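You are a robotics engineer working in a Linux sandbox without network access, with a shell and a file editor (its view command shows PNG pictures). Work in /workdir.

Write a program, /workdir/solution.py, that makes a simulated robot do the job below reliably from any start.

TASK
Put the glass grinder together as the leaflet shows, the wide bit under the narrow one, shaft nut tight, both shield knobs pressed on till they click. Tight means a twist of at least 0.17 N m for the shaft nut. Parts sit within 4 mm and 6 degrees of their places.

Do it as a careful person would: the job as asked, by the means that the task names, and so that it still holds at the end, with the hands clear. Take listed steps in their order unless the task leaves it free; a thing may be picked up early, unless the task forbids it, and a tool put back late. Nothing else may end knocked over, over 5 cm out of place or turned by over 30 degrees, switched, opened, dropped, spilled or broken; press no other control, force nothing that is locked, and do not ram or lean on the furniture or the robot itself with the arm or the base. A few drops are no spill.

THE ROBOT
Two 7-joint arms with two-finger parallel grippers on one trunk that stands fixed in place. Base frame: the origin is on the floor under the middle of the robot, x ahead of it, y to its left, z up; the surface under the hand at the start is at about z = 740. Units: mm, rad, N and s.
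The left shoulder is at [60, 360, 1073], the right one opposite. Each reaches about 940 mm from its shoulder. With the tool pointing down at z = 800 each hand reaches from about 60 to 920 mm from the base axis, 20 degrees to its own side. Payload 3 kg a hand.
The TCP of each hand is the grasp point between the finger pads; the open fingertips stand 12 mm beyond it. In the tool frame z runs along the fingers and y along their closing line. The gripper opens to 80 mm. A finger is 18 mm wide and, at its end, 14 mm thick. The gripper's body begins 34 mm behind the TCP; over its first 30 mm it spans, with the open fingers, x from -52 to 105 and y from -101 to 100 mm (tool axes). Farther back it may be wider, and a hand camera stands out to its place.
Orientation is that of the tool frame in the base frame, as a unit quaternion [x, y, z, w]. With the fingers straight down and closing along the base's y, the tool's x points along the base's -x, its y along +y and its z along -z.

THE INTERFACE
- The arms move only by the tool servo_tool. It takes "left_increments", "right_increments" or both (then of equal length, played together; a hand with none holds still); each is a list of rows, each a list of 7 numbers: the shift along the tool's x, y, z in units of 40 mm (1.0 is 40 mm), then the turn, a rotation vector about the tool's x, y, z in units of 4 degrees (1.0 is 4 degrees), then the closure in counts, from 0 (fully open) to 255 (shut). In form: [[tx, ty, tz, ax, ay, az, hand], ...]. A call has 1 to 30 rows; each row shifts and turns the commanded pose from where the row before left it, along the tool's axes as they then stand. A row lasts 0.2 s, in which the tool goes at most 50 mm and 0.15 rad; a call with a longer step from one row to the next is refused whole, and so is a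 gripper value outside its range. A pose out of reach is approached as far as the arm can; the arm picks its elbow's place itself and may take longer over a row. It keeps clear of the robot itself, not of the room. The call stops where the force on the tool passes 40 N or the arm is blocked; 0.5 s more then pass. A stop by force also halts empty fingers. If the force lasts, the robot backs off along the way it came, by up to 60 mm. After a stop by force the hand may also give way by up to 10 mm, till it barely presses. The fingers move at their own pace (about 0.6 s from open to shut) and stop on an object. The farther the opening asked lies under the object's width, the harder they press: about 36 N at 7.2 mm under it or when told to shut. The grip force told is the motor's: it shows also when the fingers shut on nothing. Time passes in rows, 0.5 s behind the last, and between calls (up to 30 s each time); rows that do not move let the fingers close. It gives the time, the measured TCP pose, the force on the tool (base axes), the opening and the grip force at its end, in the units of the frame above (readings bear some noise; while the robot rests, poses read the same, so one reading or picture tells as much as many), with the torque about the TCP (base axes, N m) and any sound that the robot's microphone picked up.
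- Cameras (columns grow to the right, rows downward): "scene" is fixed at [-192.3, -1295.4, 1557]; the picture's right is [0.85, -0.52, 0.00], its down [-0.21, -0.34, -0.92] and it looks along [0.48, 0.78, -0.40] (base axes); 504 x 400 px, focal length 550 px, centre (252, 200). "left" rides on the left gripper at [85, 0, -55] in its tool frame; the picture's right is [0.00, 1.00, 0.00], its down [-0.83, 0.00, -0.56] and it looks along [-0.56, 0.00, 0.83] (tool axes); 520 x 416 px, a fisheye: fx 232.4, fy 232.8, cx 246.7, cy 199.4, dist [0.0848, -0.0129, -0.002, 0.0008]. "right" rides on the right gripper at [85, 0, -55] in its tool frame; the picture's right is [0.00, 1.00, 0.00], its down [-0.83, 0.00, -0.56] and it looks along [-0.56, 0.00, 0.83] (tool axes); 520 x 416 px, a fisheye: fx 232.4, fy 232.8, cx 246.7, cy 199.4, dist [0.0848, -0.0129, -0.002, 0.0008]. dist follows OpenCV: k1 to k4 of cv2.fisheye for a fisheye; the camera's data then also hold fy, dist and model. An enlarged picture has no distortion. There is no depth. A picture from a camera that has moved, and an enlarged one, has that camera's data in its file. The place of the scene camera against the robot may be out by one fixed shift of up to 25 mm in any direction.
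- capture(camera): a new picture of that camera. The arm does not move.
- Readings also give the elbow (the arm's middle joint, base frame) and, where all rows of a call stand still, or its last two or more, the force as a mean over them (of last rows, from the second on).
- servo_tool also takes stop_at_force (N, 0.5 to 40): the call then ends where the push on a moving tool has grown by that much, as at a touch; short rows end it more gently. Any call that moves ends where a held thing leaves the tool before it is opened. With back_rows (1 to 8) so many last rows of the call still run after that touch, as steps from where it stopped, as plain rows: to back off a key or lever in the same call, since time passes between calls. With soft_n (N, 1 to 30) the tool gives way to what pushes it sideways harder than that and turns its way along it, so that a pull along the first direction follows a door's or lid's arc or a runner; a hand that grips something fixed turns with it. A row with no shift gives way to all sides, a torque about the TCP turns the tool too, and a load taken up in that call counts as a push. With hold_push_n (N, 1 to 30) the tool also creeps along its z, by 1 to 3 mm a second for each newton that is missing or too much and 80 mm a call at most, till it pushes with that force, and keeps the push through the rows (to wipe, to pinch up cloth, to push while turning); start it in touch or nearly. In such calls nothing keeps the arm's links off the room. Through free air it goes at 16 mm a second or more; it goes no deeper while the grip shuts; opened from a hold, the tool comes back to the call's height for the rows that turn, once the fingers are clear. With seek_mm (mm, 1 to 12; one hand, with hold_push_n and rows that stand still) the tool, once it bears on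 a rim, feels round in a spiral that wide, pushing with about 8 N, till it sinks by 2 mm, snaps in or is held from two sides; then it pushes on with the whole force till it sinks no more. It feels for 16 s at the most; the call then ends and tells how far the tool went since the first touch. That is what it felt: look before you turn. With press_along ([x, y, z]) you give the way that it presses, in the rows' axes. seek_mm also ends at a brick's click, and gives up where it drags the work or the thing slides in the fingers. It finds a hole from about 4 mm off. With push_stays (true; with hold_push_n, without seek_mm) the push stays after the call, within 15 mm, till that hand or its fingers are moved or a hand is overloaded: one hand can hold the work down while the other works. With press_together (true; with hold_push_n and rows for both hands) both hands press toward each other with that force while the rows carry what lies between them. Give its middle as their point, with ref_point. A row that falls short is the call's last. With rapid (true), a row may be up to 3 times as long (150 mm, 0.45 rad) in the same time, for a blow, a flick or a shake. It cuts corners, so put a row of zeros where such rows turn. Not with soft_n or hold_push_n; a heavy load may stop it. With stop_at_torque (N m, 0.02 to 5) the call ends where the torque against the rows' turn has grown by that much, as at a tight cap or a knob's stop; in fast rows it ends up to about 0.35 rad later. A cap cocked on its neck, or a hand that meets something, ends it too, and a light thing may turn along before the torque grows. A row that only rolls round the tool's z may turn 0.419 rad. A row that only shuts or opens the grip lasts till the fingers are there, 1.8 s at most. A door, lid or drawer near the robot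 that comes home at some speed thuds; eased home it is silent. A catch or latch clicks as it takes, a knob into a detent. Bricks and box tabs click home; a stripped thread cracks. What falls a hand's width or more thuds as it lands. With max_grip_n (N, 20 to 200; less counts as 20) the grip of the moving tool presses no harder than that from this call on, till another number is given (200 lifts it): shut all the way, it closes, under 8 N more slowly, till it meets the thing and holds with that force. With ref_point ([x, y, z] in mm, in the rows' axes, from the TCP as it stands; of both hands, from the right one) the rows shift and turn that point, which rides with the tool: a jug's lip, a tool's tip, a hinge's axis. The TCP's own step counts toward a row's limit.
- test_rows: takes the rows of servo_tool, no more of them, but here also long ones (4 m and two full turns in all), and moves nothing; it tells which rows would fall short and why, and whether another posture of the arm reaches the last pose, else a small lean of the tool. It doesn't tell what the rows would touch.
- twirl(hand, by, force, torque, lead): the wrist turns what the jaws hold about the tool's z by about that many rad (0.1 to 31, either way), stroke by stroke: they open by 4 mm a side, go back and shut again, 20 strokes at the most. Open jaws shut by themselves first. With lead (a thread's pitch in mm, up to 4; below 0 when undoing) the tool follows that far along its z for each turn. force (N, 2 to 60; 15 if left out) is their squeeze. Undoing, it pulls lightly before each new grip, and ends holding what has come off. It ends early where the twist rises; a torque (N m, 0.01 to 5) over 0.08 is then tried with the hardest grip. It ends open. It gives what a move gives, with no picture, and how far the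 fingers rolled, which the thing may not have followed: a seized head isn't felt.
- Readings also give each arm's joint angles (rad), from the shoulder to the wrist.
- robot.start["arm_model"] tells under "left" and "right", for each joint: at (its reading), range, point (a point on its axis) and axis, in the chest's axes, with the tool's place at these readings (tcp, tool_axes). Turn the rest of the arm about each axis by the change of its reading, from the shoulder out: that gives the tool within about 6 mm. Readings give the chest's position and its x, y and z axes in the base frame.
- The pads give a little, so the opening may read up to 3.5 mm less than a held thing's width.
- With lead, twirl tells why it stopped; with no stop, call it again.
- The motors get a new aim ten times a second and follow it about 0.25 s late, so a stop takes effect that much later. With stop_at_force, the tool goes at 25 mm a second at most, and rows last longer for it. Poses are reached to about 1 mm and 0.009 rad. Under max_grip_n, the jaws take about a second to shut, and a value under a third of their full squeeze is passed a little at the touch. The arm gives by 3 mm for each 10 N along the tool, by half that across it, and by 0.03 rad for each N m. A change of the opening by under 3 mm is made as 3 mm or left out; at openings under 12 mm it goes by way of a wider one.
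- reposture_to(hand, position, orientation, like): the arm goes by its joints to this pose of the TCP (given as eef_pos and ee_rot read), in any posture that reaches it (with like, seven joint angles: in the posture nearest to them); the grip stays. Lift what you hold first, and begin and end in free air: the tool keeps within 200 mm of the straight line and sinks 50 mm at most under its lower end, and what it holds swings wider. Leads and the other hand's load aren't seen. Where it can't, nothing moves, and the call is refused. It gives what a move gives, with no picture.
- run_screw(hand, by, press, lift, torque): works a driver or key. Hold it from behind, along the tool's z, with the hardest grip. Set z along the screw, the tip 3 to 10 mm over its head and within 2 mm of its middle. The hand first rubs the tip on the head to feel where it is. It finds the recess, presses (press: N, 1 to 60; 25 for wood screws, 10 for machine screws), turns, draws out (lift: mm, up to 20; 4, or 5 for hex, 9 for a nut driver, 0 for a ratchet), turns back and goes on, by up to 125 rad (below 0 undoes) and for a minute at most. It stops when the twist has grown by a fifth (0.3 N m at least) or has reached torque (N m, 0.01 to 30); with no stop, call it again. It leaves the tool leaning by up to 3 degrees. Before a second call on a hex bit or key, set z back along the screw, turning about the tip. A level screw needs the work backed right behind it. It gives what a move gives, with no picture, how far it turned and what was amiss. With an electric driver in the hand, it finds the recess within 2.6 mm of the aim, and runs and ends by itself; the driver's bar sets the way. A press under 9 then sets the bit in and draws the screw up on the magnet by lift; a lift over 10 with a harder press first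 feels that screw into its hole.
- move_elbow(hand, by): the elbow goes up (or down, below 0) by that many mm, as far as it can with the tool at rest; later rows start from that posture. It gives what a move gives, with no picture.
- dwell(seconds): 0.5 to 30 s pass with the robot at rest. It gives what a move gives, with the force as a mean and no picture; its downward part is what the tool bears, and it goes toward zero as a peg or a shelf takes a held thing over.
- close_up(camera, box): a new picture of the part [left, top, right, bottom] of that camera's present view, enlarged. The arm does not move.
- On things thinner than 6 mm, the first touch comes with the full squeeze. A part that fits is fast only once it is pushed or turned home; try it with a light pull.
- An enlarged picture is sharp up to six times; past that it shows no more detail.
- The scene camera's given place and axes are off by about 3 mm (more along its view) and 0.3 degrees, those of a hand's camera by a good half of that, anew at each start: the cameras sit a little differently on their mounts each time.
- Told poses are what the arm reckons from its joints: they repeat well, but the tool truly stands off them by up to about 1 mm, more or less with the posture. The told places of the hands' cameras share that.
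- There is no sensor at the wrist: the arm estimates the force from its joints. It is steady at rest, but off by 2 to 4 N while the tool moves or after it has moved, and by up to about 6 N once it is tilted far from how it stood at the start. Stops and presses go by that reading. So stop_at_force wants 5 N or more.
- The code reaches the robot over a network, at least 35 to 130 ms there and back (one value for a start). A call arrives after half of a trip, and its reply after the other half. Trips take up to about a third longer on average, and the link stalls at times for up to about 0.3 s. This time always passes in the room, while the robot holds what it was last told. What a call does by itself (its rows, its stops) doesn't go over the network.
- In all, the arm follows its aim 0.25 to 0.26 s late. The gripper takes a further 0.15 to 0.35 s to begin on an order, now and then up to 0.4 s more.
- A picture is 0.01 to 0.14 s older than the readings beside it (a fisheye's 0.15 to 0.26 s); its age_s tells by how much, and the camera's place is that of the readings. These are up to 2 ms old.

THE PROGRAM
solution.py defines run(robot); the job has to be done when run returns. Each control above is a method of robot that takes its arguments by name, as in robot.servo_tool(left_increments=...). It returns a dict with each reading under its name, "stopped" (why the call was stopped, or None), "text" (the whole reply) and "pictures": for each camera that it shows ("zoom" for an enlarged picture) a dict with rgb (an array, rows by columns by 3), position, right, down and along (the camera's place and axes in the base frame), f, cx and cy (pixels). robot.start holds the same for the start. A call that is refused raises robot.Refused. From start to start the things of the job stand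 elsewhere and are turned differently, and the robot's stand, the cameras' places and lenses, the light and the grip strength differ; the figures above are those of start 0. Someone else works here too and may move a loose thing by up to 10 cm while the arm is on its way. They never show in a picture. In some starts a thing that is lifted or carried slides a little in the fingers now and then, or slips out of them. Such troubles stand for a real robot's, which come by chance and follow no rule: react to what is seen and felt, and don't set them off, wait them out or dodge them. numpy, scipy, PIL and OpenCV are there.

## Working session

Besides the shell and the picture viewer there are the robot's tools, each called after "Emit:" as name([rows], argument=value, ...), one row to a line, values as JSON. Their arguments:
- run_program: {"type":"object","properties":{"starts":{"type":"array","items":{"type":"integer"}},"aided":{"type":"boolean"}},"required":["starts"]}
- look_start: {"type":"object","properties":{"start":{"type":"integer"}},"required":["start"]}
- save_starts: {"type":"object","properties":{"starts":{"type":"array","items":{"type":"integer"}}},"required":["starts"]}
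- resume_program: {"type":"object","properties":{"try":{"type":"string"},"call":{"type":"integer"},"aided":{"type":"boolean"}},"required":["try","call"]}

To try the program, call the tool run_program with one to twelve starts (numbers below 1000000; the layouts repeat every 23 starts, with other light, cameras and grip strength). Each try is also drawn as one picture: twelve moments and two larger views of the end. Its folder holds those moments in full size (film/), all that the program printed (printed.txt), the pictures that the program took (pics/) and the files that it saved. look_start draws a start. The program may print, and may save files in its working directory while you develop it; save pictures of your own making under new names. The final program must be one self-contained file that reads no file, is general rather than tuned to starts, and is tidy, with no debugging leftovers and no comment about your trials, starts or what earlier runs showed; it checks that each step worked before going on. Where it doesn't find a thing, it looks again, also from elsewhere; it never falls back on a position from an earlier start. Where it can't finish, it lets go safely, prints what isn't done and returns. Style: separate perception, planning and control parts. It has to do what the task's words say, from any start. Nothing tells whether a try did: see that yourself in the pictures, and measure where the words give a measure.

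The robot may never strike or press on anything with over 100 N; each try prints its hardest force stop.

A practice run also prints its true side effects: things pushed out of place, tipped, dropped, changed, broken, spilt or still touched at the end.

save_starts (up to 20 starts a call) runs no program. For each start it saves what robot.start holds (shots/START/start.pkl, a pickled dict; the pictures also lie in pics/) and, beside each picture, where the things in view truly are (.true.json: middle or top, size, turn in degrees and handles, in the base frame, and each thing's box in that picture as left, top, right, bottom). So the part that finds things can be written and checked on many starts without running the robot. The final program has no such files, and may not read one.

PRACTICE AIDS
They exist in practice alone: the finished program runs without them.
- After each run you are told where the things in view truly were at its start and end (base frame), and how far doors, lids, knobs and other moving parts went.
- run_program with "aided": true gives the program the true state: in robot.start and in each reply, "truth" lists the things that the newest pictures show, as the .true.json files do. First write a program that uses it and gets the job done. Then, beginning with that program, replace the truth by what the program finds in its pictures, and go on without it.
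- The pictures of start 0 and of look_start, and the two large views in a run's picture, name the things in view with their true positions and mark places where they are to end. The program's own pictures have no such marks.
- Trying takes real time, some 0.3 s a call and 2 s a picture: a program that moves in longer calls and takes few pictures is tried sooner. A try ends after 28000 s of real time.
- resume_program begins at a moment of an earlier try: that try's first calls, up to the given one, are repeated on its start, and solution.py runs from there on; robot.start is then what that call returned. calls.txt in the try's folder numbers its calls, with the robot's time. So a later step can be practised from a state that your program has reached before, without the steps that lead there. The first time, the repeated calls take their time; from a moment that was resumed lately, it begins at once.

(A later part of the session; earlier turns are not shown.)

```bash
cd /workdir; cat src/parts.py
```

```text
from geom import *

# ======================================================================
# THE KIT: each part's frame lies under its middle, upright as assembled
# ======================================================================

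TABLE = 740.0
DECK = 70.0


def housing_shape():
    """Origin under the shaft; the long slot is at the back, toward +y."""
    shape = Shape(2.5).box((-120, 120), (-90, 100), (5, DECK), 4.6).box((-110, 110), (-80, 90), (0, 5), weight=0)
    shape.turned([(0, DECK), (6.4, DECK), (6.4, 85), (4, 85), (4, 149.2), (3.2, 150), (0, 150)])
    for a in SIDES:
        shape.turned([(0, DECK), (10.5, DECK), (10.5, 92), (7.7, 92), (6.4, 90.9), (6.4, DECK)], (107 * a, 0))
        shape.box((-83.8, 83.8), (90 + 1.8 * a, 90 + 5.45 * a), (DECK, 84.2), 1.5)
        for b in SIDES:
            shape.box((105 * a + 1.8 * b, 105 * a + 5.45 * b), (18.2, 81.8), (DECK, 84.2), 1.5)
            shape.box((91 * a, 96 * a), (55 * b, 75 * b), (DECK, 77), 1.8)
            shape.box((68 * a, 88 * a), (76 * b, 81 * b), (DECK, 77), 1.8)
    return shape


def tray_shape():
    """What stands inside it is white on white, so those edges count for little."""
    shape = Shape(2.0).box((-90, 90), (-75, 75), (0, 3.7), 0.3, weight=0.3)
    shape.turned([(0, 4), (11, 4), (11, 14), (7.2, 14), (7.2, 4)], weight=0.6, foot=0.2)
    for a in SIDES:
        shape.box((87 * a, 90.1 * a), (-75, 75), (4, 24), 0.6, foot=0)
        shape.box((-87, 87), (72 * a, 75.1 * a), (4, 24), 0.6, foot=0)
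        for b in SIDES:
            shape.turned([(0, 4), (5.5, 4), (5.5, 24), (3, 24), (3, 29), (2.2, 29.8), (0, 29.8)], (68 * a, 52 * b), 0.25)
            shape.box((-15.4, 15.4), (22.8 * a + 8.8 * b, 22.8 * a + 11.4 * b), (4, 10), 1, 0.2)
            shape.box((12.9 * b, 15.4 * b), (22.8 * a - 8.8, 22.8 * a + 8.8), (4, 10), 1, 0.2)
    return shape


def grid_shape():
    """The rib runs along its +x edge, the notch is in its -x edge."""
    shape = Shape(2.0).box((-28.5, 40.5), (-75, 75), (0, 5), weight=0).box((40.5, 44.5), (-75, 75), (0, 17), 1)
    for z, normal, weight in ((0, -Z, 0.5), (5, Z, 1.0)):
        shape.line((-28.5, -35, z), (-28.5, 35, z), normal, -X, weight=weight)
        for a in SIDES:
            shape.line((-44.5, 75 * a, z), (40.5, 75 * a, z), normal, a * Y, weight=weight)
            shape.line((-44.5, 35 * a, z), (-28.5, 35 * a, z), normal, -a * Y, weight=weight)
            shape.line((-44.5, 35 * a, 0.8 * z), (-44.5, 75 * a, 0.8 * z), normal, -X, weight=weight)
    for a in SIDES:
        shape.box((-44.5, -28.5), (35 * a, 75 * a), (0, 5), weight=0)
        shape.circle(3.5, 4, at=(23, 52 * a), weight=2).circle(3.25, 4, at=(-5, 52 * a), weight=2)
    return shape


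def shield_shape():
    shape = Shape(2.5, is_clear=True).box((-120, 120), (-40, 40), (0, 3.7)).box((-30, 30), (-6, 6), (3.7, 20), 2)
    for a in SIDES:
        shape.circle(4, 3.7, at=(107 * a, 0))
    return shape


def ring_shape(radius, height, edge, bore, lead_in, bands=()):
    shape = Shape(1.2).turned([(bore, 0), (radius - edge, 0), (radius, edge), (radius, height - edge),
                               (radius - edge, height), (bore, height)], foot=1)
    for z, up in ((0, -1), (height, 1)):
        shape.circle(bore + lead_in, z, (0, up), (-1, 0), weight=0.7).circle(bore, z - up * lead_in, (0, up), (-1, 0))
    for z in bands:
        shape.circle(radius, z, (1, 0.01), (1, -0.01), weight=0.5)
    return shape


def knob_shape():
    shape = Shape(1.2).turned([(0, 0), (10, 0), (10, 12.6), (8, 14.6), (0, 14.6)], foot=1)
    return shape.circle(3.2, 0, (0, -1), (-1, 0), weight=2)


def block_shape(x, y, z, rounding):
    return Shape(1.5).box((-x / 2, x / 2), (-y / 2, y / 2), (0, z), rounding, foot=1)


def fence_shape():
    shape = Shape(1.5).box((-55, 55), (-6, 6), (7, 24), 1, foot=1)
    for a in SIDES:
        shape.turned([(0, 0), (2.75, 0), (2.75, 7), (0, 7)], (40 * a, 0))
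    return shape


def post_shape():
    return Shape(1.5).turned([(0, 0), (6, 0), (6, 112), (9, 112), (9, 116), (3, 116), (3, 127.2), (2.2, 128), (0, 128)])


def board_shape():
    """Origin between the two cups for the posts."""
    shape = Shape(3.0).box((-150, 29.7), (-52.3, 177.3), (0, 14), 1.7)
    for a in SIDES:
        shape.turned([(0, 14), (11, 14), (11, 32), (7.4, 32), (7.4, 14)], (0, 27.5 * a))
        shape.box((-20, 20), (108.8 + 24.8 * a, 108.8 + 32.7 * a), (14, 25), 1)
    return shape


def rack_shape():
    shape = Shape(2.5).box((-50, 50), (-66.8, 66.8), (0, 12), 1.5)
    for slot, a in itertools.product((-45, 0, 45), SIDES):
        shape.box((-42, 42), (slot + 2.1 * a, slot + 8 * a), (12, 28), 0.5)
    return shape


@functools.lru_cache(None)
def hand_shape(opening):
    """The gripper in the tool's frame, with its camera and the wrist behind it."""
    shape = Shape(3.0)
    for a in SIDES:
        for half, inner, outer, zs in ((9, 0, 14, (-6, 12)), (10, 4, 21, (-16, -6)), (10.5, 9, 26.5, (-34, -16))):
            shape.box((-half, half), (a * (opening / 2 + inner), a * (opening / 2 + outer)), zs, weight=0)
    for xs, half, zs in (((-21, 21), 101, (-52, -34)), ((-26, 26), 104, (-75, -52)), ((-33, 33), 104, (-115, -75)),
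                         ((-52, -24), 18, (-82, -45)), ((71, 106), 14, (-82, -48)), ((26, 80), 6, (-98, -64)),
                         ((-47, 47), 90, (-160, -112))):
        shape.box(xs, (-half, half), zs, weight=0)
    return shape.turned([(0, -260), (50, -260), (50, -160), (0, -160)], weight=0)


def pads_shapes(opening):
    """The black pads as plain blocks, and those of their edges that the hand's camera sees sharply."""
    blocks, edges = Shape(1.0), Shape(1.0)
    for a in SIDES:
        blocks.box((-8.8, 8.8), (a * (opening / 2 + 0.7), a * (opening / 2 + 9.5)), (-5.6, 9.25), foot=1)
        for ends in (((8.8, 9.5, -4.5), (8.8, 9.5, 7.3)), ((8.8, 2, 9.25), (8.8, 8.3, 9.25)), ((-8.8, 1.5, -5.6), (-8.8, 6, -5.6))):
            edges.line(*(ends + Y * opening / 2) * (1, a, 1), X, -Z)
    edges.skin = blocks.skin
    return blocks, edges


@dataclass(eq=False)
class Pinch:
    """Two faces by which a part can be held.

    Its frame closes along y; half is its extent along x and z; the part is wider by bulge on the fingers' way there.
    """
    pose: np.ndarray
    width: float
    half: tuple
    cost: float = 0.0
    bulge: float = 0.0

    def about(self, rotation):
        """A turn in its frame, as a turn in the part's."""
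        return self.pose @ rotation @ inverse(self.pose)


@dataclass(eq=False)
class Kind:
    """What is known about one sort of thing.

    Twins are turns that leave it the same, lies the ways it can rest; bears tells that things can lie on it, coloured
    how much of its rim shows its colour, squeeze by how many mm the fingers close on it if it is soft, and wobble by
    how many degrees it may lean about its x where it stands. A slim one shows only its edge to the hand that holds it.
    """
    name: str
    shape: Shape
    colour: str
    twins: list = field(default_factory=lambda: [np.eye(4)])
    lies: list = field(default_factory=lambda: [np.eye(4)])
    pinches: list = field(default_factory=list)
    is_round: bool = False
    is_slim: bool = False
    bears: bool = False
    coloured: float = 0.6
    squeeze: float = math.inf
    wobble: float = 0.4

    @property
    def is_soft(self):
        return math.isfinite(self.squeeze)

    @property
    def can_be_set_down(self):
        return self.shape.radius < 30

    def about_centre(self, rotation):
        return shift(*self.shape.centre) @ rotation @ shift(*-self.shape.centre)

    def symmetries(self):
        spins = [turn(Z, angle) for angle in range(0, 360, 15 if self.is_round else 360)]
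        return np.array([self.about_centre(spin @ twin) for twin in self.twins for spin in spins])

    def gap(self, a, b):
        """Distance and angle between two poses, as far as they can be told apart."""
        distance = length(carry(a, self.shape.centre) - carry(b, self.shape.centre))
        if self.is_round:
            return distance, min(angle_between((a @ twin)[:3, 2], b[:3, 2]) for twin in self.twins)
        return distance, min(gap(a @ twin, b)[1] for twin in self.twins)

    def resting(self, rotation, x, y, z):
        """Its pose with the given turn, its middle over (x, y) and its lowest point at z."""
        middle = carry(rotation, self.shape.centre)
        return moved(rotation, (x - middle[0], y - middle[1], z - carry(rotation, self.shape.corners)[:, 2].min()))


ROUND_ABOUT, OVER, ON_BACK, ON_END = turn(Z, 180), turn(X, 180), turn(X, 90), turn(Y, 90)
BOX_TWINS = [SAME, ROUND_ABOUT, OVER, turn(Y, 180)]
ACROSS = turn(Z, 90)


def round_kind(name, shape, colour, twins, lies, **rest):
    width, _, height = shape.bounds[1] - shape.bounds[0]
    middle = shift(0, 0, height / 2)
    pinches = [Pinch(middle, round(width + 0.2), (0, height / 2 - 0.5)),
               Pinch(middle @ ON_BACK, height, (0.4 * width, 0.4 * width), 1.0)]
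    return Kind(name, shape, colour, twins, lies, pinches, True, **rest)


def block_kind(name, colour, x, y, z, rounding, lies=(SAME, ON_BACK, ON_END), **rest):
    middle = shift(0, 0, z / 2)
    pinches = [Pinch(middle, y, (x / 2, z / 2)), Pinch(middle @ ACROSS, x, (y / 2, z / 2)),
               Pinch(middle @ ON_BACK, z, (x / 2, y / 2))]
    return Kind(name, block_shape(x, y, z, rounding), colour, BOX_TWINS, lies,
                [pinch for pinch in pinches if pinch.width < 70], **rest)


LEAFLET = Kind("leaflet", Shape(6).box((0, 4), (-210, 210), (5, 302), foot=1), "white", lies=[turn(Y, 30)])
HOUSING = Kind("housing", housing_shape(), "teal", bears=True, pinches=[
    Pinch(shift(0, 0, 122) @ turn(Z, yaw), 8, (0, 26)) for yaw in range(0, 180, 30)])
BOARD = Kind("board", board_shape(), "wood", bears=True)
RACK = Kind("rack", rack_shape(), "wood", [SAME, ROUND_ABOUT], bears=True)
TRAY = Kind("water tray", tray_shape(), "white", [SAME, ROUND_ABOUT], bears=True, coloured=0.4, pinches=[
    Pinch(shift(0, 73.5, 14), 3, (60, 10)), Pinch(shift(88.5, 0, 14) @ ACROSS, 3, (45, 10))])
GRID = Kind("work grid", grid_shape(), "grey", bears=True, pinches=[Pinch(shift(42.5, 0, 11) @ ACROSS, 4, (75, 6))])
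SHIELD = Kind("eye shield", shield_shape(), "grey", [SAME, ROUND_ABOUT], bears=True, pinches=[
    Pinch(shift(0, 0, 12), 12, (30, 8)), Pinch(shift(0, 0, 12) @ ACROSS, 60, (6, 8), 1.5)])
SEAL = round_kind("shaft seal", ring_shape(12, 8, 0.9, 4.15, 0.1), "red", [SAME, OVER], [SAME, ON_BACK], squeeze=3.0)
WIDE_BIT = round_kind("wide bit", ring_shape(12.55, 25, 0.5, 4.2, 1, (4, 21)), "brass", [SAME, OVER], [SAME, ON_BACK])
NARROW_BIT = round_kind("narrow bit", ring_shape(8.5, 20, 0.5, 4.2, 1, (7, 13)), "brass", [SAME, OVER], [SAME, ON_BACK])
NUT = round_kind("shaft nut", ring_shape(12.4, 12, 0.2, 4.2, 0.1), "black", [SAME, OVER], [SAME, ON_BACK])
KNOB = round_kind("shield knob", knob_shape(), "black", [SAME], [SAME, ON_BACK, OVER])
POST = Kind("shield post", post_shape(), "grey", lies=[SAME, turn(X, 88.5)], is_round=True, coloured=0.0,
            pinches=[Pinch(shift(0, 0, 60), 12, (0, 50), bulge=6)])
FILLER = block_kind("filler block", "blue", 24, 16, 25, 1)
SPONGE = block_kind("wick sponge", "yellow", 24, 16, 42, 1.5, squeeze=3.5)
WIDE_GUARD, NARROW_GUARD = (block_kind(name, "yellow", width, 3, 85, 0.5, (turn(X, 2.5), ON_BACK), is_slim=True, wobble=5.0)
                            for name, width in (("wide guard", 160), ("narrow guard", 56)))
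FENCE = Kind("fence", fence_shape(), "orange", [SAME, ROUND_ABOUT], [SAME, ON_BACK, OVER], is_slim=True, pinches=[
    Pinch(shift(0, 0, 15.5), 12, (55, 8.5)), Pinch(shift(0, 0, 15.5) @ ON_BACK, 17, (36, 6))])

# The holders, and what stands in them when the kit is laid out.
LOADS = {BOARD: [(POST, (0, 27.5, 14)), (POST, (0, -27.5, 14))],
         RACK: [(WIDE_GUARD, (0, -45, 12)), (NARROW_GUARD, (0, 0, 12)), (NARROW_GUARD, (0, 45, 12))]}


def loaded(holder, colour):
    shape = Shape(holder.shape.spacing).joined(holder.shape, np.zeros(3))
    for kind, offset in LOADS[holder]:
        shape.joined(kind.shape, np.array(offset))
    return Kind(holder.name, shape, colour, coloured=0.3)


@dataclass(eq=False)
class Step:
    """A part's seat in the housing's frame.

    It begins to engage entry mm above the seat. Its mates are the earlier steps whose parts take it, each with the
    place where they meet. The first grasp takes it no farther than short mm above the seat, with up to push N.
    """
    name: str
    kind: Kind
    seat: np.ndarray
    entry: float
    mates: list = field(default_factory=list)
    short: float = 0.0
    push: float = 12.0
    screwed: bool = False
    clicks: bool = False


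def leaflet_steps():
    """The leaflet's steps, in its order."""
    tray = Step("water tray", TRAY, shift(0, 0, DECK), 15)
    grids = [Step("work grid", GRID, turn(Z, 90 - 90 * a) @ shift(45, 0, 94), 6, [(tray, (68 * a, 52 * b)) for b in SIDES])
             for a in SIDES]
    posts = [Step("shield post", POST, shift(107 * a, 0, DECK), 22) for a in SIDES]
    pins = [(post, (107 * a, 0)) for a, post in zip(SIDES, posts)]
    return [
        tray,
        Step("shaft seal", SEAL, shift(0, 0, 85), 65, short=25, push=28),
        Step("filler block", FILLER, shift(0, -23, 74), 6, [(tray, (12 * a, -23)) for a in SIDES]),
        Step("wick sponge", SPONGE, shift(0, 23, 74), 6, [(tray, (12 * a, 23)) for a in SIDES]),
        Step("wide bit", WIDE_BIT, shift(0, 0, 93), 57),
        Step("narrow bit", NARROW_BIT, shift(0, 0, 118), 32),
        Step("shaft nut", NUT, shift(0, 0, 138), 12, screwed=True),
        *grids,
        Step("fence", FENCE, shift(0, -52, 92), 7, [(grid, (40 * a, -52)) for a, grid in zip(SIDES, grids)]),
        Step("wide guard", WIDE_GUARD, shift(0, 90, DECK), 14),
        *[Step("narrow guard", NARROW_GUARD, shift(105 * a, 50, DECK) @ ACROSS, 14) for a in SIDES],
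        *posts,
        Step("eye shield", SHIELD, shift(0, 0, 186), 12, pins),
        *[Step("shield knob", KNOB, shift(*place, 190), 8, [(post, place)], push=30, clicks=True) for post, place in pins]]


@dataclass(eq=False)
class Thing:
    """One piece of the kit, and where it is thought to be."""
    kind: Kind
    pose: np.ndarray

    @property
    def centre(self):
        return carry(self.pose, self.kind.shape.centre)

    @property
    def body(self):
        return self.kind.shape, self.pose
```

```bash
cd /workdir; cat src/survey.py
```

```text
from vision import *

# ======================================================================
# PERCEPTION: what stands where on the table
# ======================================================================

SURE, LIKELY, DOUBTFUL = 0.6, 0.42, 0.3


class Scene:
    """The things found so far, the fixed obstacles, and the part of the table top that things may stand on."""

    def __init__(self):
        self.things, self.fixtures = [], []
        self.low, self.high = np.array([240.0, -560.0]), np.array([1200.0, 1000.0])

    def add(self, kind, pose):
        self.things.append(Thing(kind, pose))
        return self.things[-1]

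    def of_kind(self, kind):
        return [thing for thing in self.things if thing.kind is kind]

    def bodies(self, *left_out):
        return [thing.body for thing in self.things if thing not in left_out]

    def floors(self, points, *left_out):
        """The height of the top on which something would lie at each point."""
        heights = np.full(len(points), TABLE)
        for thing in self.things:
            if thing.kind.bears and thing not in left_out:
                low, high = thing.kind.shape.boxes[0]
                x, y = (points[:, :2] - thing.pose[:2, 3]).dot(thing.pose[:2, :2]).T
                over = (x > low[0]) & (x < high[0]) & (y > low[1]) & (y < high[1])
                heights[over] = np.maximum(heights[over], carry(thing.pose, (0, 0, high[2]))[2])
        return heights

    def cells(self, step):
        ticks = [np.arange(low, high, step) for low, high in zip(self.low, self.high)]
        return np.stack([*np.meshgrid(*ticks, indexing="ij"), np.full([len(t) for t in ticks], TABLE)], -1)

    def pieces(self, floors):
        """The corners of the convex pieces of all things, but for the bases of some that serve as floors."""
        return [carry(thing.pose, thing.kind.shape.pieces[thing in floors:]) for thing in self.things]


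def votes(points, colour, views, pieces):
    """For each of a sheet of points: the share of the pictures with a free sight of it that show the colour there."""
    coloured, seen = np.zeros((2, *points.shape[:2]), np.float32)
    points = points.astype(np.float32)
    for view in views:
        free = view.uncovered(pieces)
        x, y, depth = cv2.split(cv2.transform(points, inverse(view.pose)[:3]))
        zoom = np.float32(view.focal) / np.maximum(depth, 1)
        columns, rows = x * zoom + np.float32(view.middle[0]), y * zoom + np.float32(view.middle[1])
        coloured += cv2.remap(view.mask(colour) * free, columns, rows, cv2.INTER_LINEAR)
        seen += cv2.remap(free, columns, rows, cv2.INTER_LINEAR)
    return coloured / (seen + 0.5)


def find_walls(scene, views):
    """Bounds the table by where its colour ends, and stands walls at its far and left edges."""
    cells = scene.cells(8.0)
    top = votes(cells, "table", views, []) > 0.4
    for axis in (0, 1):
        ticks = np.moveaxis(cells[..., axis], axis, 0)[:, 0][top.sum(1 - axis) >= 12]
        scene.high[axis] = ticks.max()
    stand_walls(scene)


def stand_walls(scene):
    far, left = scene.high
    for xs, ys, zs in (((far, far + 200), (-1500, left + 200), (0, 2500)), ((-500, far), (left, left + 200), (0, 2500)),
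                       ((240, far), (-1500, left), (TABLE - 200, TABLE))):
        scene.fixtures.append((Shape(400).box(xs, ys, zs, weight=0), SAME))


def find_leaflet(scene, views):
    """The pose of the leaflet, which stands facing the robot, and how well the pictures agree."""
    found = [(None, 0.0)]
    for spot in likely_spots(scene, LEAFLET, views, 130, ())[:3]:
        near = [view for view in views if view.shows(view.project(spot + ring(12) * 170)).any()]
        poses = [LEAFLET.resting(turn(Z, yaw) @ LEAFLET.lies[0], *spot[:2], TABLE + 4.5) for yaw in range(-12, 13, 2)]
        found.append(search(LEAFLET, poses, patch(130, 6, X, Y), near, [], 6, belief((15, 15, 2), (0.1, 0.5, 5)), 4))
    return max(found, key=lambda pair: pair[1])


def leaflet_stand(leaflet):
    """A body that fills the room under the leaflet."""
    stand = Shape(20)
    for height in range(50, 251, 50):
        stand.box((0.58 * height + 6, 200), (-170, 170), (0, height), weight=0)
    return stand, flat_pose(*leaflet.pose[:2, 3], TABLE, heading(leaflet.pose[:3, 1]) - 90)


def likely_spots(scene, kind, views, rise, floors):
    """Where the colour of a thing gathers in about its size, rise above the table or a floor; the likeliest first."""
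    size = min(kind.shape.radius / 3, np.sort(np.ptp(kind.shape.bounds, axis=0))[1] / 2)
    step = min(10.0, max(3.5, size / 3))
    cells = scene.cells(step)
    others = [thing for thing in scene.things if thing not in floors]
    cells[..., 2] = scene.floors(cells.reshape(-1, 3), *others).reshape(cells.shape[:2]) + rise
    shares = votes(cells, kind.colour, views, scene.pieces(floors))
    blobs = cv2.GaussianBlur(shares, (0, 0), size / step) - 0.7 * cv2.GaussianBlur(shares, (0, 0), 3 * size / step)
    reach = 2 * round(2 * size / step) + 1
    peaks = (blobs == cv2.dilate(blobs, np.ones((reach, reach)))) & (blobs > max(0.015, 0.15 * blobs.max()))
    return cells[peaks][np.argsort(-blobs[peaks])]


def best_views(views, spot, radius, blockers, count):
    """The pictures that show most of a ball, and largest."""
    probes = spot + ring(8) * radius * 0.7
    views = sorted((view for view in views if view.shows(view.project(spot))), key=lambda view: -view.scale(spot))[:8]
    merits = [view.unhidden(probes, view.in_the_way(blockers, spot, radius)).mean() ** 2 * view.scale(spot) for view in views]
    return [views[k] for k in np.argsort(merits)[::-1][:count] if merits[k] > 0.2 * max(merits)]


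def find_lying(scene, kind, spot, within, views, tilt=0.4):
    """The pose in which a thing best rests near a spot, and how well the pictures agree with it."""
    step = round(max(1.2 + kind.shape.radius / 35, within / 8), 1)
    floors = [TABLE]
    if kind.shape.radius < 80:
        floors = np.unique(scene.floors(spot + patch(within, within / 2, X, Y)).round())
    poses = [kind.resting(lie, *spot[:2], floor) for lie in lying_turns(kind, step) for floor in floors]
    tilt = max(tilt, kind.wobble)
    return search(kind, poses, patch(within, step, X, Y), views, scene.bodies(), step, belief((15, 15, 1.2), (tilt, tilt, 20)), 3)


def find_tumbled(scene, kind, guess, views):
    """Like find_lying, near a first guess, for a thing that may lean on something."""
    step = round(2 + kind.shape.radius / 25, 1)
    swing = min(20.0, math.degrees(2 * step / kind.shape.radius))
    longest = np.argmax(np.ptp(kind.shape.bounds, axis=0))
    lies = sorted(lying_turns(kind, 1.3 * step), key=lambda lie: -abs(lie[:3, longest] @ guess[:3, longest]))
    tilts = [SAME] + [turn(axis, swing * k) for k in (1, 2) for axis in ring(5 * k)]
    centre = carry(guess, kind.shape.centre)
    poses = [shift(*centre) @ tilt @ lie @ shift(*-kind.shape.centre) for lie in lies[:16] for tilt in tilts]
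    return search(kind, poses, patch(4 * step, step, X, Y, Z), views, scene.bodies(), step, FREE, 6)


def refit(kind, pose, views, blockers, trust):
    """A pose fitted anew from close by, and how well the pictures agree with it."""
    pose = fit(kind.shape, pose, views, blockers, trust, (2.5, 2.0, 1.5, 1.0, 0.8, 0.7))
    return pose, agreement(kind, pose, views, blockers)


def leaning(kind, pose):
    """A standing thing at each lean that its slot allows, the least first."""
    return [pose @ turn(X, lean) for lean in sorted(range(-int(kind.wobble), int(kind.wobble) + 1), key=abs)]


def find_near(kind, pose, views, blockers, offsets):
    """The pose of a standing thing, or else a much better one at one of some offsets; and how well the pictures agree."""
    trust = belief((2, 2, 0.7), (kind.wobble, 0.4, 3) if kind.wobble > 1 else (0.4, 0.4, 3),
                   pose[:3, :3] if kind.wobble > 1 else np.eye(3), pose[:3, 3] - carry(pose, kind.shape.centre))
    kept = refit(kind, pose, views, blockers, trust)
    other = search(kind, leaning(kind, pose), offsets, views, blockers, 1.2, trust, 3)
    return other if other[1] > kept[1] + 0.05 else kept


def find_level(kind, guess, reach, swing, views, blockers):
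    """The pose of a thing that stands on the table within some mm and degrees of a guess, and how well the pictures agree."""
    step = max(1.5, reach / 22)
    guesses = [levelled(guess, TABLE) @ turn(Z, yaw) for yaw in sorted(np.arange(-swing, swing + 1, step / 1.5 + 0.5), key=abs)]
    return search(kind, guesses, patch(reach, step, X, Y), views, blockers, step, LEVEL, 3)


def fit_group(scene, members, views, start, trust):
    """The pose of a thing, fitted to pictures along with those of its riders that sit firmly."""
    base, *riders = firm = [thing for thing in members if thing.kind.wobble < 1]
    return fit(base.kind.shape, start, views, scene.bodies(*firm), trust, (3, 2.5, 2, 1.5, 1, 0.8, 0.7),
               [(thing.kind.shape, inverse(base.pose) @ thing.pose) for thing in riders])


def refit_group(scene, members, views, start, trust):
    """Moves a thing and its riders to where pictures show them; tells how well these agree."""
    change = fit_group(scene, members, views, start, trust) @ inverse(members[0].pose)
    for thing in members:
        thing.pose = change @ thing.pose
    return max(agreement(thing.kind, thing.pose, views, scene.bodies(thing), 0.15)
               for thing in members if thing.kind.bears)


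def align(scene, members, views):
    """Shifts pictures till they show a thing and its riders where these are thought to be, as the arms err by a little."""
    home = members[0].pose
    for view in views:
        seen = fit_group(scene, members, [view], home, belief((0.5, 0.5, 0.5), (0.005, 0.005, 0.005)))
        view.tool = moved(view.tool, (home - seen)[:3, 3])
    return views


def find_held(kind, hold, tool, squash, views, blockers):
    """The pose of a part between the pads, where it may have slid or swung; squash is the share left of its width.

    Pictures from the other hand tell nothing finer across the pads, and edge-on ones nothing along them.
    """
    kind = replace(kind, shape=kind.shape.squashed(hold[1, :3], squash)) if kind.is_soft else kind
    axes, pivot = tool[:3, :3], -tool[:3, :3] @ carry(hold, kind.shape.centre)
    is_own = gap(views[0].tool, tool)[0] < 10
    if is_own and kind.is_slim or sum(Tracing(kind.shape, tool @ hold, view, blockers).share for view in views) < 0.25:
        return refit(kind, tool @ hold, views, blockers, belief((0.02, 0.4, 0.02), (1.0, 0.01, 1.0), axes, pivot))[0]
    across, tilt = (0.4, 1.0) if is_own else (0.02, 0.01)
    kept = refit(kind, tool @ hold, views, blockers, belief((1.0, across, 0.6), (tilt, 1.5, tilt), axes, pivot))
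    swing = min(8.0, math.degrees(3 / kind.shape.radius))
    guesses = [tool @ turn(Y, swing * k) @ hold for k in sorted(range(-6, 7), key=abs)]
    slid = search(kind, guesses, patch(10, 1.2, axes[:, 0], axes[:, 2]), views, blockers, 1.2,
                  belief((5, across, 5), (1.5 * tilt, 10, 1.5 * tilt), axes, pivot), 3)
    return (slid if slid[1] > kept[1] + 0.08 else kept)[0]


def find_seated(step, seat, views, blockers):
    """The pose of a part in its seat or on the way into it, and how well the pictures agree."""
    kind, in_slot = step.kind, step.kind.wobble > 1
    trust = belief((2 if in_slot else 1, 0.5, 0.5), (kind.wobble, 0.4, 0.4), seat[:3, :3], -seat[:3, :3] @ kind.shape.centre)
    along, heights = patch(10 * in_slot, 1.2, seat[:3, 0]), np.arange(3, step.entry + 2, 1.0)[:, None, None] * Z
    home = search(kind, leaning(kind, seat), along, views, blockers, 1.2, trust, 3)
    trust = belief((1, 1, 0.7), (max(kind.wobble, 2), 2, 1), seat[:3, :3])
    proud = search(kind, leaning(kind, seat), (heights + along).reshape(-1, 3), views, blockers, 1.2, trust, 3)
    return proud if proud[1] > home[1] + 0.08 else home


def collides(scene, kind, pose, depth):
    """Would the thing be sunk so many mm into another one there?"""
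    centre = carry(pose, kind.shape.centre)
    return any(clearance(kind.shape, pose, *thing.body, 1.0) < -depth or length(centre - thing.centre) < 10
               for thing in scene.things)


def find_candidates(scene, kind, views, rise, floors=()):
    """Poses in which wide pictures may show a thing, with their agreement; the likeliest first."""
    doubtful = []
    for spot in likely_spots(scene, kind, views, rise, floors)[:8 if kind.shape.radius < 30 else 6]:
        near = best_views(views, spot, kind.shape.radius, scene.bodies(), 3)
        if near:
            found = find_lying(scene, kind, spot, 6 + 0.4 * kind.shape.radius, near, 2.0)
            if collides(scene, kind, found[0], 7):
                continue
            if found[1] > LIKELY:
                yield found
            else:
                doubtful.append(found)
    yield from sorted(doubtful, key=lambda found: -found[1])
```

```bash
cd /workdir; cat src/plan.py
```

```text
from space import *

# ======================================================================
# PLANNING: grasps, and routes from where a part lies to its seat
# ======================================================================

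PAD = np.array([(x, 0, z) for x in np.arange(-8.5, 9) for z in np.arange(-5.5, 12)])
PAD_WEIGHTS = np.clip((9 - np.maximum(abs(PAD[:, 0]), abs(PAD[:, 2] - 3))) / 2.5, 0, 1)
LEAST_ROOM = 1.2
HOVER = 4.0


@dataclass(eq=False)
class Grasp:
    """A pose of the hand in a part's frame."""
    kind: Kind
    pose: np.ndarray
    pinch: Pinch
    cost: float = 0.0

    @property
    def width(self):
        return self.pinch.width

    @property
    def opening(self):
        return max(round(self.width + self.pinch.bulge) + 9, 13)

    def fits(self):
        """Does the hand, shut and open, touch the part with its pads alone?"""
        return all(clearance(hand_shape(opening), self.pose, self.kind.shape, SAME, 2.0) >= LEAST_ROOM
                   for opening in (round(self.width) + 4, self.opening))


@dataclass
class Stance:
    """An arm that holds a part somewhere, and how wide its fingers part there."""
    arm: object
    grasp: Grasp
    tool: np.ndarray
    cost: float
    opening: int

    @property
    def part(self):
        return self.tool @ inverse(self.grasp.pose)


@dataclass
class Route:
    """A pick, and what follows it: the part is placed, set down to rest, given to the other hand or dragged."""
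    cost: float
    pick: Stance
    place: Stance = None
    rest: Stance = None
    give: Stance = None
    take: Stance = None
    drag: Stance = None


def way_out(tool):
    """The way along which open fingers come to a standing part and leave it: as steep as their pads allow."""
    closing = tool[:3, 1]
    return unit(Z - closing * closing[2]) if abs(closing[2]) < 0.7 else -tool[:3, 2]


def pinch_grasps(kind, pinch):
    """The grasps on one pair of faces, priced by how much of the pads bears and how far off centre."""
    half, is_round = np.maximum(pinch.half, 0.5), pinch.half[0] == 0
    reaches, most_ticks = half + (5.5 if is_round else 4, 6), 6 if kind.can_be_set_down else 8
    ticks = [np.linspace(-reach, reach, 2 * min(math.ceil(reach / 1.5), most_ticks) + 1) for reach in reaches]
    places = np.array([(u, 0, v) for u, v in itertools.product(*ticks)])
    centre = carry(inverse(pinch.pose), kind.shape.centre)
    rows = []
    for angle in range(0, 360, 15):
        tool = turn(Y, angle) @ shift(0, 0, -3)
        touch = (places[:, None] + carry(tool, PAD))[..., ::2]
        weights = np.clip(half + 0.5 - abs(touch), 0, 1).prod(2) * PAD_WEIGHTS
        bearing = weights.sum(1)
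        middles = (touch * weights[..., None]).sum(1) / (bearing[:, None] + 1e-9)
        rows += [(moved(tool, place), *row) for place, *row in zip(places, bearing, middles - centre[::2])]
    most = max(bearing for _, bearing, _ in rows)
    for tool, bearing, lever in rows:
        if bearing > 0.3 * most:
            aside = abs(tool[0, 3] + 3 * tool[0, 2]) / 8 if is_round else 0
            cost = pinch.cost + 3 * (1 - bearing / most) ** 2 + (lever[0] / 55) ** 2 + abs(lever[1]) / 150 + aside
            yield Grasp(kind, pinch.pose @ tool, pinch, cost)
            yield Grasp(kind, pinch.pose @ tool @ ROUND_ABOUT, pinch, cost)


@functools.lru_cache(None)
def grasps_of(kind):
    """All grasps of a part that differ by more than its symmetries, the cheapest first."""
    found = {}
    for pinch in kind.pinches:
        for grasp in pinch_grasps(kind, pinch):
            twins = np.round((kind.symmetries @ grasp.pose)[:, :3].reshape(-1, 12) * 10 + 0.013).astype(int)
            found.setdefault(tuple(twins[np.lexsort(twins.T)[0]]), grasp)
    return sorted(found.values(), key=lambda grasp: grasp.cost)


class Station:
    """The ways in which an arm can hold a part that stands in one of some poses, worked out as needed.

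    poses_for(pinch) gives those poses, and by how many degrees each is askew to how the part truly lies.
    """

    def __init__(self, arm, space, poses_for, grasps, among=True, least=LEAST_ROOM, shunned=(), part=None):
        self.arm, self.space, self.grasps, self.least, self.part = arm, space, grasps, least, part
        self.poses_for, self.costs, self.known = functools.lru_cache(None)(poses_for), {}, {}
        self.bounds, among = np.full(len(grasps), np.inf), np.broadcast_to(among, len(grasps))
        for pinch in {grasp.pinch for grasp in grasps}:
            numbers = np.flatnonzero(among & [grasp.pinch is pinch for grasp in grasps])
            poses, skews = self.poses_for(pinch)
            for batch in np.array_split(numbers, len(numbers) * len(poses) // 30000 + 1) if len(numbers) else ():
                tools = poses[None] @ np.array([grasps[k].pose for k in batch])[:, None]
                costs = self._price(tools, hand_shape(grasps[batch[0]].opening), shunned) + (skews / 14) ** 2
                self.bounds[batch] = costs.min(1)
                self.costs.update((k, row.astype(np.float32)) for k, row in zip(batch, costs) if row.min() < np.inf)

    def _price(self, tools, hand, shunned):
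        lowest = (tools[..., 2, :3] @ hand.corners.T).min(-1) + tools[..., 2, 3]
        costs = np.where(lowest > TABLE + self.least, reach_cost(self.arm, tools), np.inf)
        near = np.isfinite(costs)
        if near.sum() > 200:
            costs[near] += np.where(self.space.is_under(hand, tools[near]), 0, np.inf)
        for tool in shunned:
            alike = (tools[..., :3, :3] * tool[:3, :3]).sum((2, 3)) > 2.85
            costs += 2.0 * (alike & (np.linalg.norm(tools[..., :3, 3] - tool[:3, 3], axis=2) < 15))
        return costs

    def best(self, k):
        """The cheapest stance for the k-th grasp, or None."""
        if k not in self.known:
            self.known[k] = self._work_out(k) if self.grasps[k].fits else None
        return self.known[k]

    def _work_out(self, k):
        grasp, (poses, skews), best = self.grasps[k], self.poses_for(self.grasps[k].pinch), None
        near = np.argsort(self.costs[k])[:min(16, np.isfinite(self.costs[k]).sum())]
        openings = np.minimum(grasp.opening + np.round(0.45 * skews).astype(int), 80)
        stances = [Stance(self.arm, grasp, poses[s] @ grasp.pose, self.costs[k][s], openings[s]) for s in near]
        if len(stances) < 5:
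            stances = [each for each in stances if self.space.room(hand_shape(each.opening), each.tool, 2.0) >= self.least]
        if not stances:
            return None
        postures, spare = self.arm.kinematics.solve([stance.tool for stance in stances])
        costs = [stance.cost for stance in stances] + joint_cost(spare) + 0.1 * abs(postures[:, 6] - self.arm.joints[6])
        for s in np.argsort(costs):
            if costs[s] < (best.cost - 0.1 if best else np.inf) and self.space.link_room(self.arm, postures[s]) > 5:
                stances[s].cost = float(costs[s] + self._squeeze(stances[s]))
                best = stances[s] if stances[s].cost < (best.cost if best else np.inf) else best
        return best

    def _squeeze(self, stance):
        """A price for how narrowly the hand gets to a stance and shuts there; infinite if it does not."""
        grasp, tool, hand, least = stance.grasp, stance.tool, hand_shape(stance.opening), self.least
        room = self.space.room(hand, tool, 7.0, least)
        if room < least or self.part and clearance(hand, tool, *self.part, 3.0) < 2.0:
            return np.inf
        above = 14.0
        for rise in (50, 30, 12):
            above = above if above < least else self.space.room(hand, withdrawn(self.arm, tool, way_out(tool) * rise), above, least)
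        if above < least or self.space.room(hand_shape(round(grasp.width) - 3 * grasp.kind.is_soft), tool, 1.0) < least - 1.2:
            return np.inf
        return (1 - room / 7) ** 2 + 2 * (1 - above / 14) ** 2


def exactly(poses):
    """For a station: the same poses whatever the pinch, and none of them askew."""
    return lambda pinch: (poses, np.zeros(len(poses)))


def roughly(thing):
    """For a station: the poses into which the closing fingers can swing or tip a thing."""
    def poses_for(pinch):
        pairs = list(itertools.product((0, -8, 8, -16, 16, -26, 26), repeat=2))
        pairs = [pair for pair in pairs if length(pair) < (28 if thing.kind.can_be_set_down else 17)]
        true = thing.pose @ thing.kind.symmetries
        poses = true[:, None] @ np.array([pinch.about(turn(X, a) @ turn(Z, b)) for a, b in pairs])
        tips = abs((poses - true[:, None])[..., 2, :3] @ pinch.pose[:3, 1])
        return poses[tips < 0.3], np.tile([length(pair) for pair in pairs], (len(true), 1))[tips < 0.3]
    return poses_for


def dropping(kind, lie, spot):
    """For a station: the poses at a spot out of which a thing, let go, settles between the fingers in a given way."""
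    def poses_for(pinch):
        poses, skews = [], []
        for twin in kind.symmetries[::len(kind.symmetries) // len(kind.twins) // 2 if kind.is_round else 1]:
            level = carry(lie @ twin, kind.shape.corners) @ np.array([np.cross(Z, (lie @ twin @ pinch.pose)[:3, 1]), Z]).T
            steady = math.degrees(math.atan2(*np.ptp(level, axis=0))) / 2
            for tilt, yaw in itertools.product((0, -steady / 2, steady / 2, -steady, steady), range(0, 360, 20)):
                poses.append(kind.resting(turn(Z, yaw) @ lie @ twin @ pinch.about(turn(Y, tilt)), *spot))
                skews.append(16 * abs(tilt) / (steady + 1e-9))
        return np.array(poses), np.array(skews)
    return poses_for


class Held:
    """Stands in for a station where the part is in a hand already."""

    def __init__(self, arm):
        self.arm, self.bounds = arm, np.zeros(1)
        self.grasps = [Grasp(arm.load.kind, inverse(arm.hold), arm.grasp.pinch)]
        self.grasps[0].fits = True

    def best(self, k):
        return Stance(self.arm, self.grasps[k], self.arm.pose, 0.0, self.grasps[k].opening)


def best_carry(start, end, limit=np.inf):
    """The cheapest grasp that serves at two stations: its cost and both stances, or None."""
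    own = np.array([grasp.cost for grasp in start.grasps])
    bounds, best, found = own + start.bounds + end.bounds, None, 0
    for k in np.argsort(bounds):
        if bounds[k] >= limit or found == 25:
            break
        place = end.best(k)
        pick = place and own[k] + place.cost + start.bounds[k] < limit and start.best(k)
        if pick:
            found += 1
            if own[k] + pick.cost + place.cost < limit:
                limit = own[k] + pick.cost + place.cost
                best = (limit, pick, place)
    return best


def best_pick(station, limit=np.inf):
    """The cheapest stance at a station, or None."""
    found = best_carry(station, station, 2 * limit)
    return found and found[1]


def spread_out(station):
    """A station's cheapest stances, one for each turn and neighbourhood of the grasp."""
    chosen, costs = {}, [grasp.cost for grasp in station.grasps] + station.bounds
    for k in np.argsort(costs)[:np.isfinite(costs).sum()]:
        pose = station.grasps[k].pose
        key = (*np.round(pose[:3, :3].ravel(), 2), *np.round((pose[:3, 3] + 3 * pose[:3, 2]) / 11))
        if len(chosen) < 250 and key not in chosen and station.best(k):
            chosen[key] = station.best(k)
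    return list(chosen.values())


def find_meeting(giver, taker, giving, taking, space):
    """Where two hands can both hold a part, given their grasps: the cost and the part's pose, or None."""
    wrists = [carry(grasp.pose, (0, 0, -200)) for grasp in (giving, taking)]
    middle = (giving.pose[:3, 3] + taking.pose[:3, 3]) / 2
    across = unit(wrists[0] - wrists[1]) * giver.side
    ahead = unit(np.cross(across, np.cross(middle - sum(wrists) / 2, across)))
    own = inverse(frame(np.stack([np.cross(across, ahead), across, ahead], 1), middle))
    parts = np.array([shift(x, 0, z) @ turn(Z, yaw) @ turn(Y, 180 - pitch) @ own for (x, z), yaw, pitch
                      in itertools.product(((500, 980), (600, 1060)), (0, -25, 25), (-15, 10, 35, 60))])
    costs, postures = np.zeros(len(parts)), []
    for arm, grasp in ((giver, giving), (taker, taking)):
        joints, spare = arm.kinematics.solve(parts @ grasp.pose)
        costs += joint_cost(spare - 0.1) + 0.2 * reach_cost(arm, parts @ grasp.pose)
        postures.append(joints)
    for k in np.argsort(costs)[:np.isfinite(costs).sum()]:
        hands = [(hand_shape(grasp.opening), parts[k] @ grasp.pose) for grasp in (giving, taking)]
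        other = Space(arm_bodies(giver, hands[0][1], postures[0][k], giving.opening))
        if (all(space.room(*body, 30) >= 30 for body in (*hands, (giving.kind.shape, parts[k])))
                and other.link_room(taker, postures[1][k]) > 25):
            return costs[k], parts[k]
    return None


def hands_are_apart(giving, taking):
    """Can one hand come to a part, and the other leave it, along their fingers?"""
    return all(clearance(hand_shape(giving.opening), giving.pose @ shift(0, 0, -a),
                         hand_shape(taking.opening), taking.pose @ shift(0, 0, -b), 9.0) > 8.0
               for a, b in ((0, 0), (0, 25), (25, 0), (0, 60), (60, 0)))


def best_handover(start, end, space):
    """The cheapest route on which one hand picks a part and the other takes it from there, or None."""
    picks = spread_out(start)
    places = picks and spread_out(end)
    if not places:
        return None
    twins = start.grasps[0].kind.symmetries
    giving = np.array([stance.grasp.pose for stance in picks])[:, None, None]
    taking = (twins[None] @ np.array([stance.grasp.pose for stance in places])[:, None])[None]
    own = [np.array([stance.grasp.cost + stance.cost for stance in stances]) for stances in (picks, places)]
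    apart = [np.linalg.norm((giving @ (0, 0, depth, 1) - taking @ (0, 0, depth, 1)), axis=-1) for depth in (3, -50, -200)]
    costs = own[0][:, None, None] + own[1][:, None] + 2 * np.maximum(0, 1 - apart[2] / 330)
    costs = np.where((apart[0] > 27) & (apart[1] > 75) & (apart[2] > 250), costs, np.inf)
    for flat_index in np.argsort(costs, axis=None)[:min(6000, np.isfinite(costs).sum())]:
        i, j, s = np.unravel_index(flat_index, costs.shape)
        first, second = picks[i].grasp, replace(places[j].grasp, pose=taking[0, j, s])
        meeting = hands_are_apart(first, second) and find_meeting(start.arm, end.arm, first, second, space)
        if meeting:
            give, take = (Stance(arm, grasp, meeting[1] @ grasp.pose, 0.0, grasp.opening)
                          for arm, grasp in ((start.arm, first), (end.arm, second)))
            return Route(costs[i, j, s] + meeting[0] + 2.0, picks[i], give=give, take=take)
    return None


def find_free_spot(arms, space):
    """A bare place on the table that both hands reach."""
    spots = np.array([(x, y, TABLE + 8) for x in range(380, 720, 15) for y in range(-220, 221, 15)], float)
    space = space.above_table()
    room = np.min([space.distance(spots + Z * rise, 160.0) - rise / 3 for rise in (0, 60, 120)], axis=0)
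    far = np.max([np.linalg.norm(spots[:, :2] - arm.kinematics.shoulder[:2], axis=1) for arm in arms], axis=0)
    return spots[np.argmax(np.minimum(room, 110) - np.maximum(far - 700, 0) - far / 20)] - Z * 8


def seat_station(arm, space, step, seat, grasps, among=True, least=LEAST_ROOM):
    if step.screwed:
        among = among & np.array([abs(grasp.pose[2, 2]) > 0.995 and length(grasp.pose[:2, 3]) < 2 for grasp in grasps])
    return Station(arm, space, exactly(seat @ step.kind.symmetries), grasps, among, least)


def plan_regrip(arms, step, seat, space):
    """The stance in which a hand can hold a part all the way down to its seat, or None."""
    for least, arm in itertools.product((LEAST_ROOM, 0.0), arms):
        stance = best_pick(seat_station(arm, space, step, seat, grasps_of(step.kind), least=least))
        if stance:
            return stance
    return None


@functools.lru_cache(None)
def touches_of(kind):
    """Poses in which the parted fingertips hover over a flat thing, priced by how far off its middle."""
    low, high = kind.shape.boxes[0]
    pinch, touches = Pinch(SAME, 16, (0, 0)), []
    places = itertools.product(*np.linspace(low + 12, high - 12, 5).T[:2], [high[2] + HOVER])
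    for place, yaw, lean in itertools.product(places, range(0, 360, 15), (0, -20, -35, -46)):
        tool = tool_pose(place, yaw, lean) @ shift(9, 0, -12)
        tips = carry(tool, [(-9, 24 * side, 12) for side in SIDES])[:, :2]
        if (tips > low[:2]).all() and (tips < high[:2]).all():
            touches.append(Grasp(kind, tool, pinch, length(place[:2] - kind.shape.centre[:2]) / 60))
    return touches


def best_drag(arms, thing, space):
    """The cheapest route on which a hand's fingertips draw a flat thing nearer, or None."""
    arm = min(arms, key=lambda arm: length(arm.kinematics.shoulder - thing.centre))
    home, shape = unit((arm.kinematics.shoulder - thing.centre) * (1, 1, 0)), thing.kind.shape
    space = space.above_table()
    least, ends = min(8.0, space.room(shape, thing.pose, 8.0) - 1), []
    for swing in range(-50, 51, 10):
        poses = (moved(thing.pose, carry(turn(Z, swing), home) * far) for far in range(10, 151, 10))
        ends += list(itertools.takewhile(lambda pose: space.room(shape, pose, 8.0) >= least, poses))[2:]
    if not ends:
        return None
    end = min(ends, key=lambda pose: length(pose[:3, 3] - arm.kinematics.shoulder))
    found = best_carry(*(Station(arm, space, exactly(pose[None]), touches_of(thing.kind)) for pose in (thing.pose, end)))
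    return found and Route(found[0] + 20, found[1], drag=found[2])


def best_rest(start, thing, space, spot, limit):
    """The cheapest route that sets a thing down at a spot, more upright than it was or else nearer; or None."""
    kind, best = thing.kind, None
    tilt = min(angle_between((thing.pose @ twin)[:3, 2], Z) for twin in kind.twins)
    most = tilt + (-20 if length((thing.centre - spot)[:2]) < 60 else 20)
    for lie in kind.lies:
        its_tilt = min(angle_between((lie @ twin)[:3, 2], Z) for twin in kind.twins)
        detour = 2.0 + its_tilt / 15
        if (its_tilt < most or start.arm.load) and detour + start.bounds.min() < limit:
            end = Station(start.arm, space, dropping(kind, lie, spot), start.grasps, start.bounds < np.inf)
            found = best_carry(start, end, limit - detour)
            if found:
                limit = found[0] + detour
                best = Route(limit, found[1], rest=found[2])
    return best


def best_route(arms, starts, thing, step, seat, space, spot):
    """The cheapest route from some stations to a thing's seat or toward it, or None; without a step, to the spot."""
    kind, best = thing.kind, Route(np.inf, None)
    is_held = starts[0].arm.load is thing
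    for start in starts if step else ():
        end = seat_station(start.arm, space, step, seat, start.grasps, start.bounds < np.inf, -0.5 if is_held else LEAST_ROOM)
        found = best_carry(start, end, best.cost)
        best = Route(found[0], found[1], place=found[2]) if found else best
    for start in starts if best.cost >= (np.inf if is_held else 6.0) else ():
        if kind.can_be_set_down:
            best = best_rest(start, thing, space, spot, best.cost) or best
        elif step and (is_held or not kind.bears):
            route = best_handover(start, seat_station(arms[start.arm is arms[0]], space, step, seat, grasps_of(kind)), space)
            best = route if route and route.cost < best.cost else best
    return best if best.pick else None


def standing(arms, thing, space, shunned=()):
    """Each arm's station for a thing just as it stands."""
    return [Station(arm, space, exactly(thing.pose @ thing.kind.symmetries), grasps_of(thing.kind), shunned=shunned)
            for arm in arms]


def askew(arm, thing, space, among=True, shunned=()):
    """The station for a thing that the fingers may swing or tip a little as they shut."""
    return Station(arm, space, roughly(thing), grasps_of(thing.kind), among, shunned=shunned, part=thing.body)


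def plan_route(arms, thing, step, seat, space, spot, shunned):
    """How to bring a thing, held or not, to its seat or nearer to it; None if no hand can do that."""
    held = [Held(arm) for arm in arms if arm.load is thing]
    route = best_route(arms, held or standing(arms, thing, space, shunned), thing, step, seat, space, spot)
    if held or route and route.pick.cost < 4:
        return route
    if thing.kind.bears:
        return route or best_drag(arms, thing, space)
    starts = [askew(arm, thing, space, shunned=shunned) for arm in arms]
    return best_route(arms, starts, thing, step, seat, space, spot) or route


def displaced(things, way):
    return [(thing.kind.shape, moved(thing.pose, way)) for thing in things]


def plan_slide(arms, group, handle, way, bodies):
    """The stance in which a hand can take a group of things by one of them and slide it some way, or None."""
    rest = [thing for thing in group if thing is not handle]
    starts, ends = (standing(arms, Thing(handle.kind, moved(handle.pose, offset)), Space(bodies + displaced(rest, offset)))
                    for offset in (0 * way, way))
    found = [found for pair in zip(starts, ends) if (found := best_carry(*pair))]
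    for _, stance, _ in sorted(found, key=lambda found: found[0]):
        hand, space = hand_shape(stance.opening), Space(bodies)
        if all(space.room(hand, tool, 3.0) >= 3 for tool in straight(stance.tool, moved(stance.tool, way), 15.0)):
            return stance
    return None


def plan_room(arms, thing, groups, scene):
    """The least slide of a neighbouring group after which a hand can pick a thing, or None.

    The groups come with their handles and the directions in which they can go. It returns the group, its handle,
    the way, and the small things that have to be taken out of that way first.
    """
    small, options = [other for other in scene.things if other.kind.can_be_set_down and other is not thing], []
    for group, handle, directions in groups:
        firm = Space(scene.fixtures + scene.bodies(*small, *group)).above_table()
        least = min(firm.room(*member.body, 6.0) for member in group) - 1
        for direction in directions if clearance(*thing.body, *group[0].body, 150.0) < 150 else ():
            in_the_way = set()
            for far in range(15, 226, 15):
                there = Space(displaced(group, direction * far))
                if min(firm.room(*body, 6.0) for body in there.bodies) < least:
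                    break
                in_the_way |= {other for other in small if other not in group and there.room(*other.body, 3.0) < 3}
                options += [(far + 80 * len(in_the_way), group, handle, direction * far, list(in_the_way))] * (far >= 30)
    likely = [askew(arm, thing, Space(scene.fixtures)).bounds + [grasp.cost for grasp in grasps_of(thing.kind)] < 5 for arm in arms]
    for _, group, handle, way, in_the_way in sorted(options, key=lambda option: option[0]):
        bodies = scene.fixtures + scene.bodies(thing, *group, *in_the_way)
        space = Space(bodies + displaced(group, way - 12 * unit(way)))
        can_pick = any(best_pick(askew(arm, thing, space, among), 6.5) for arm, among in zip(arms, likely))
        if can_pick and plan_slide(arms, group, handle, way, bodies):
            return group, handle, way, in_the_way
    return None
```

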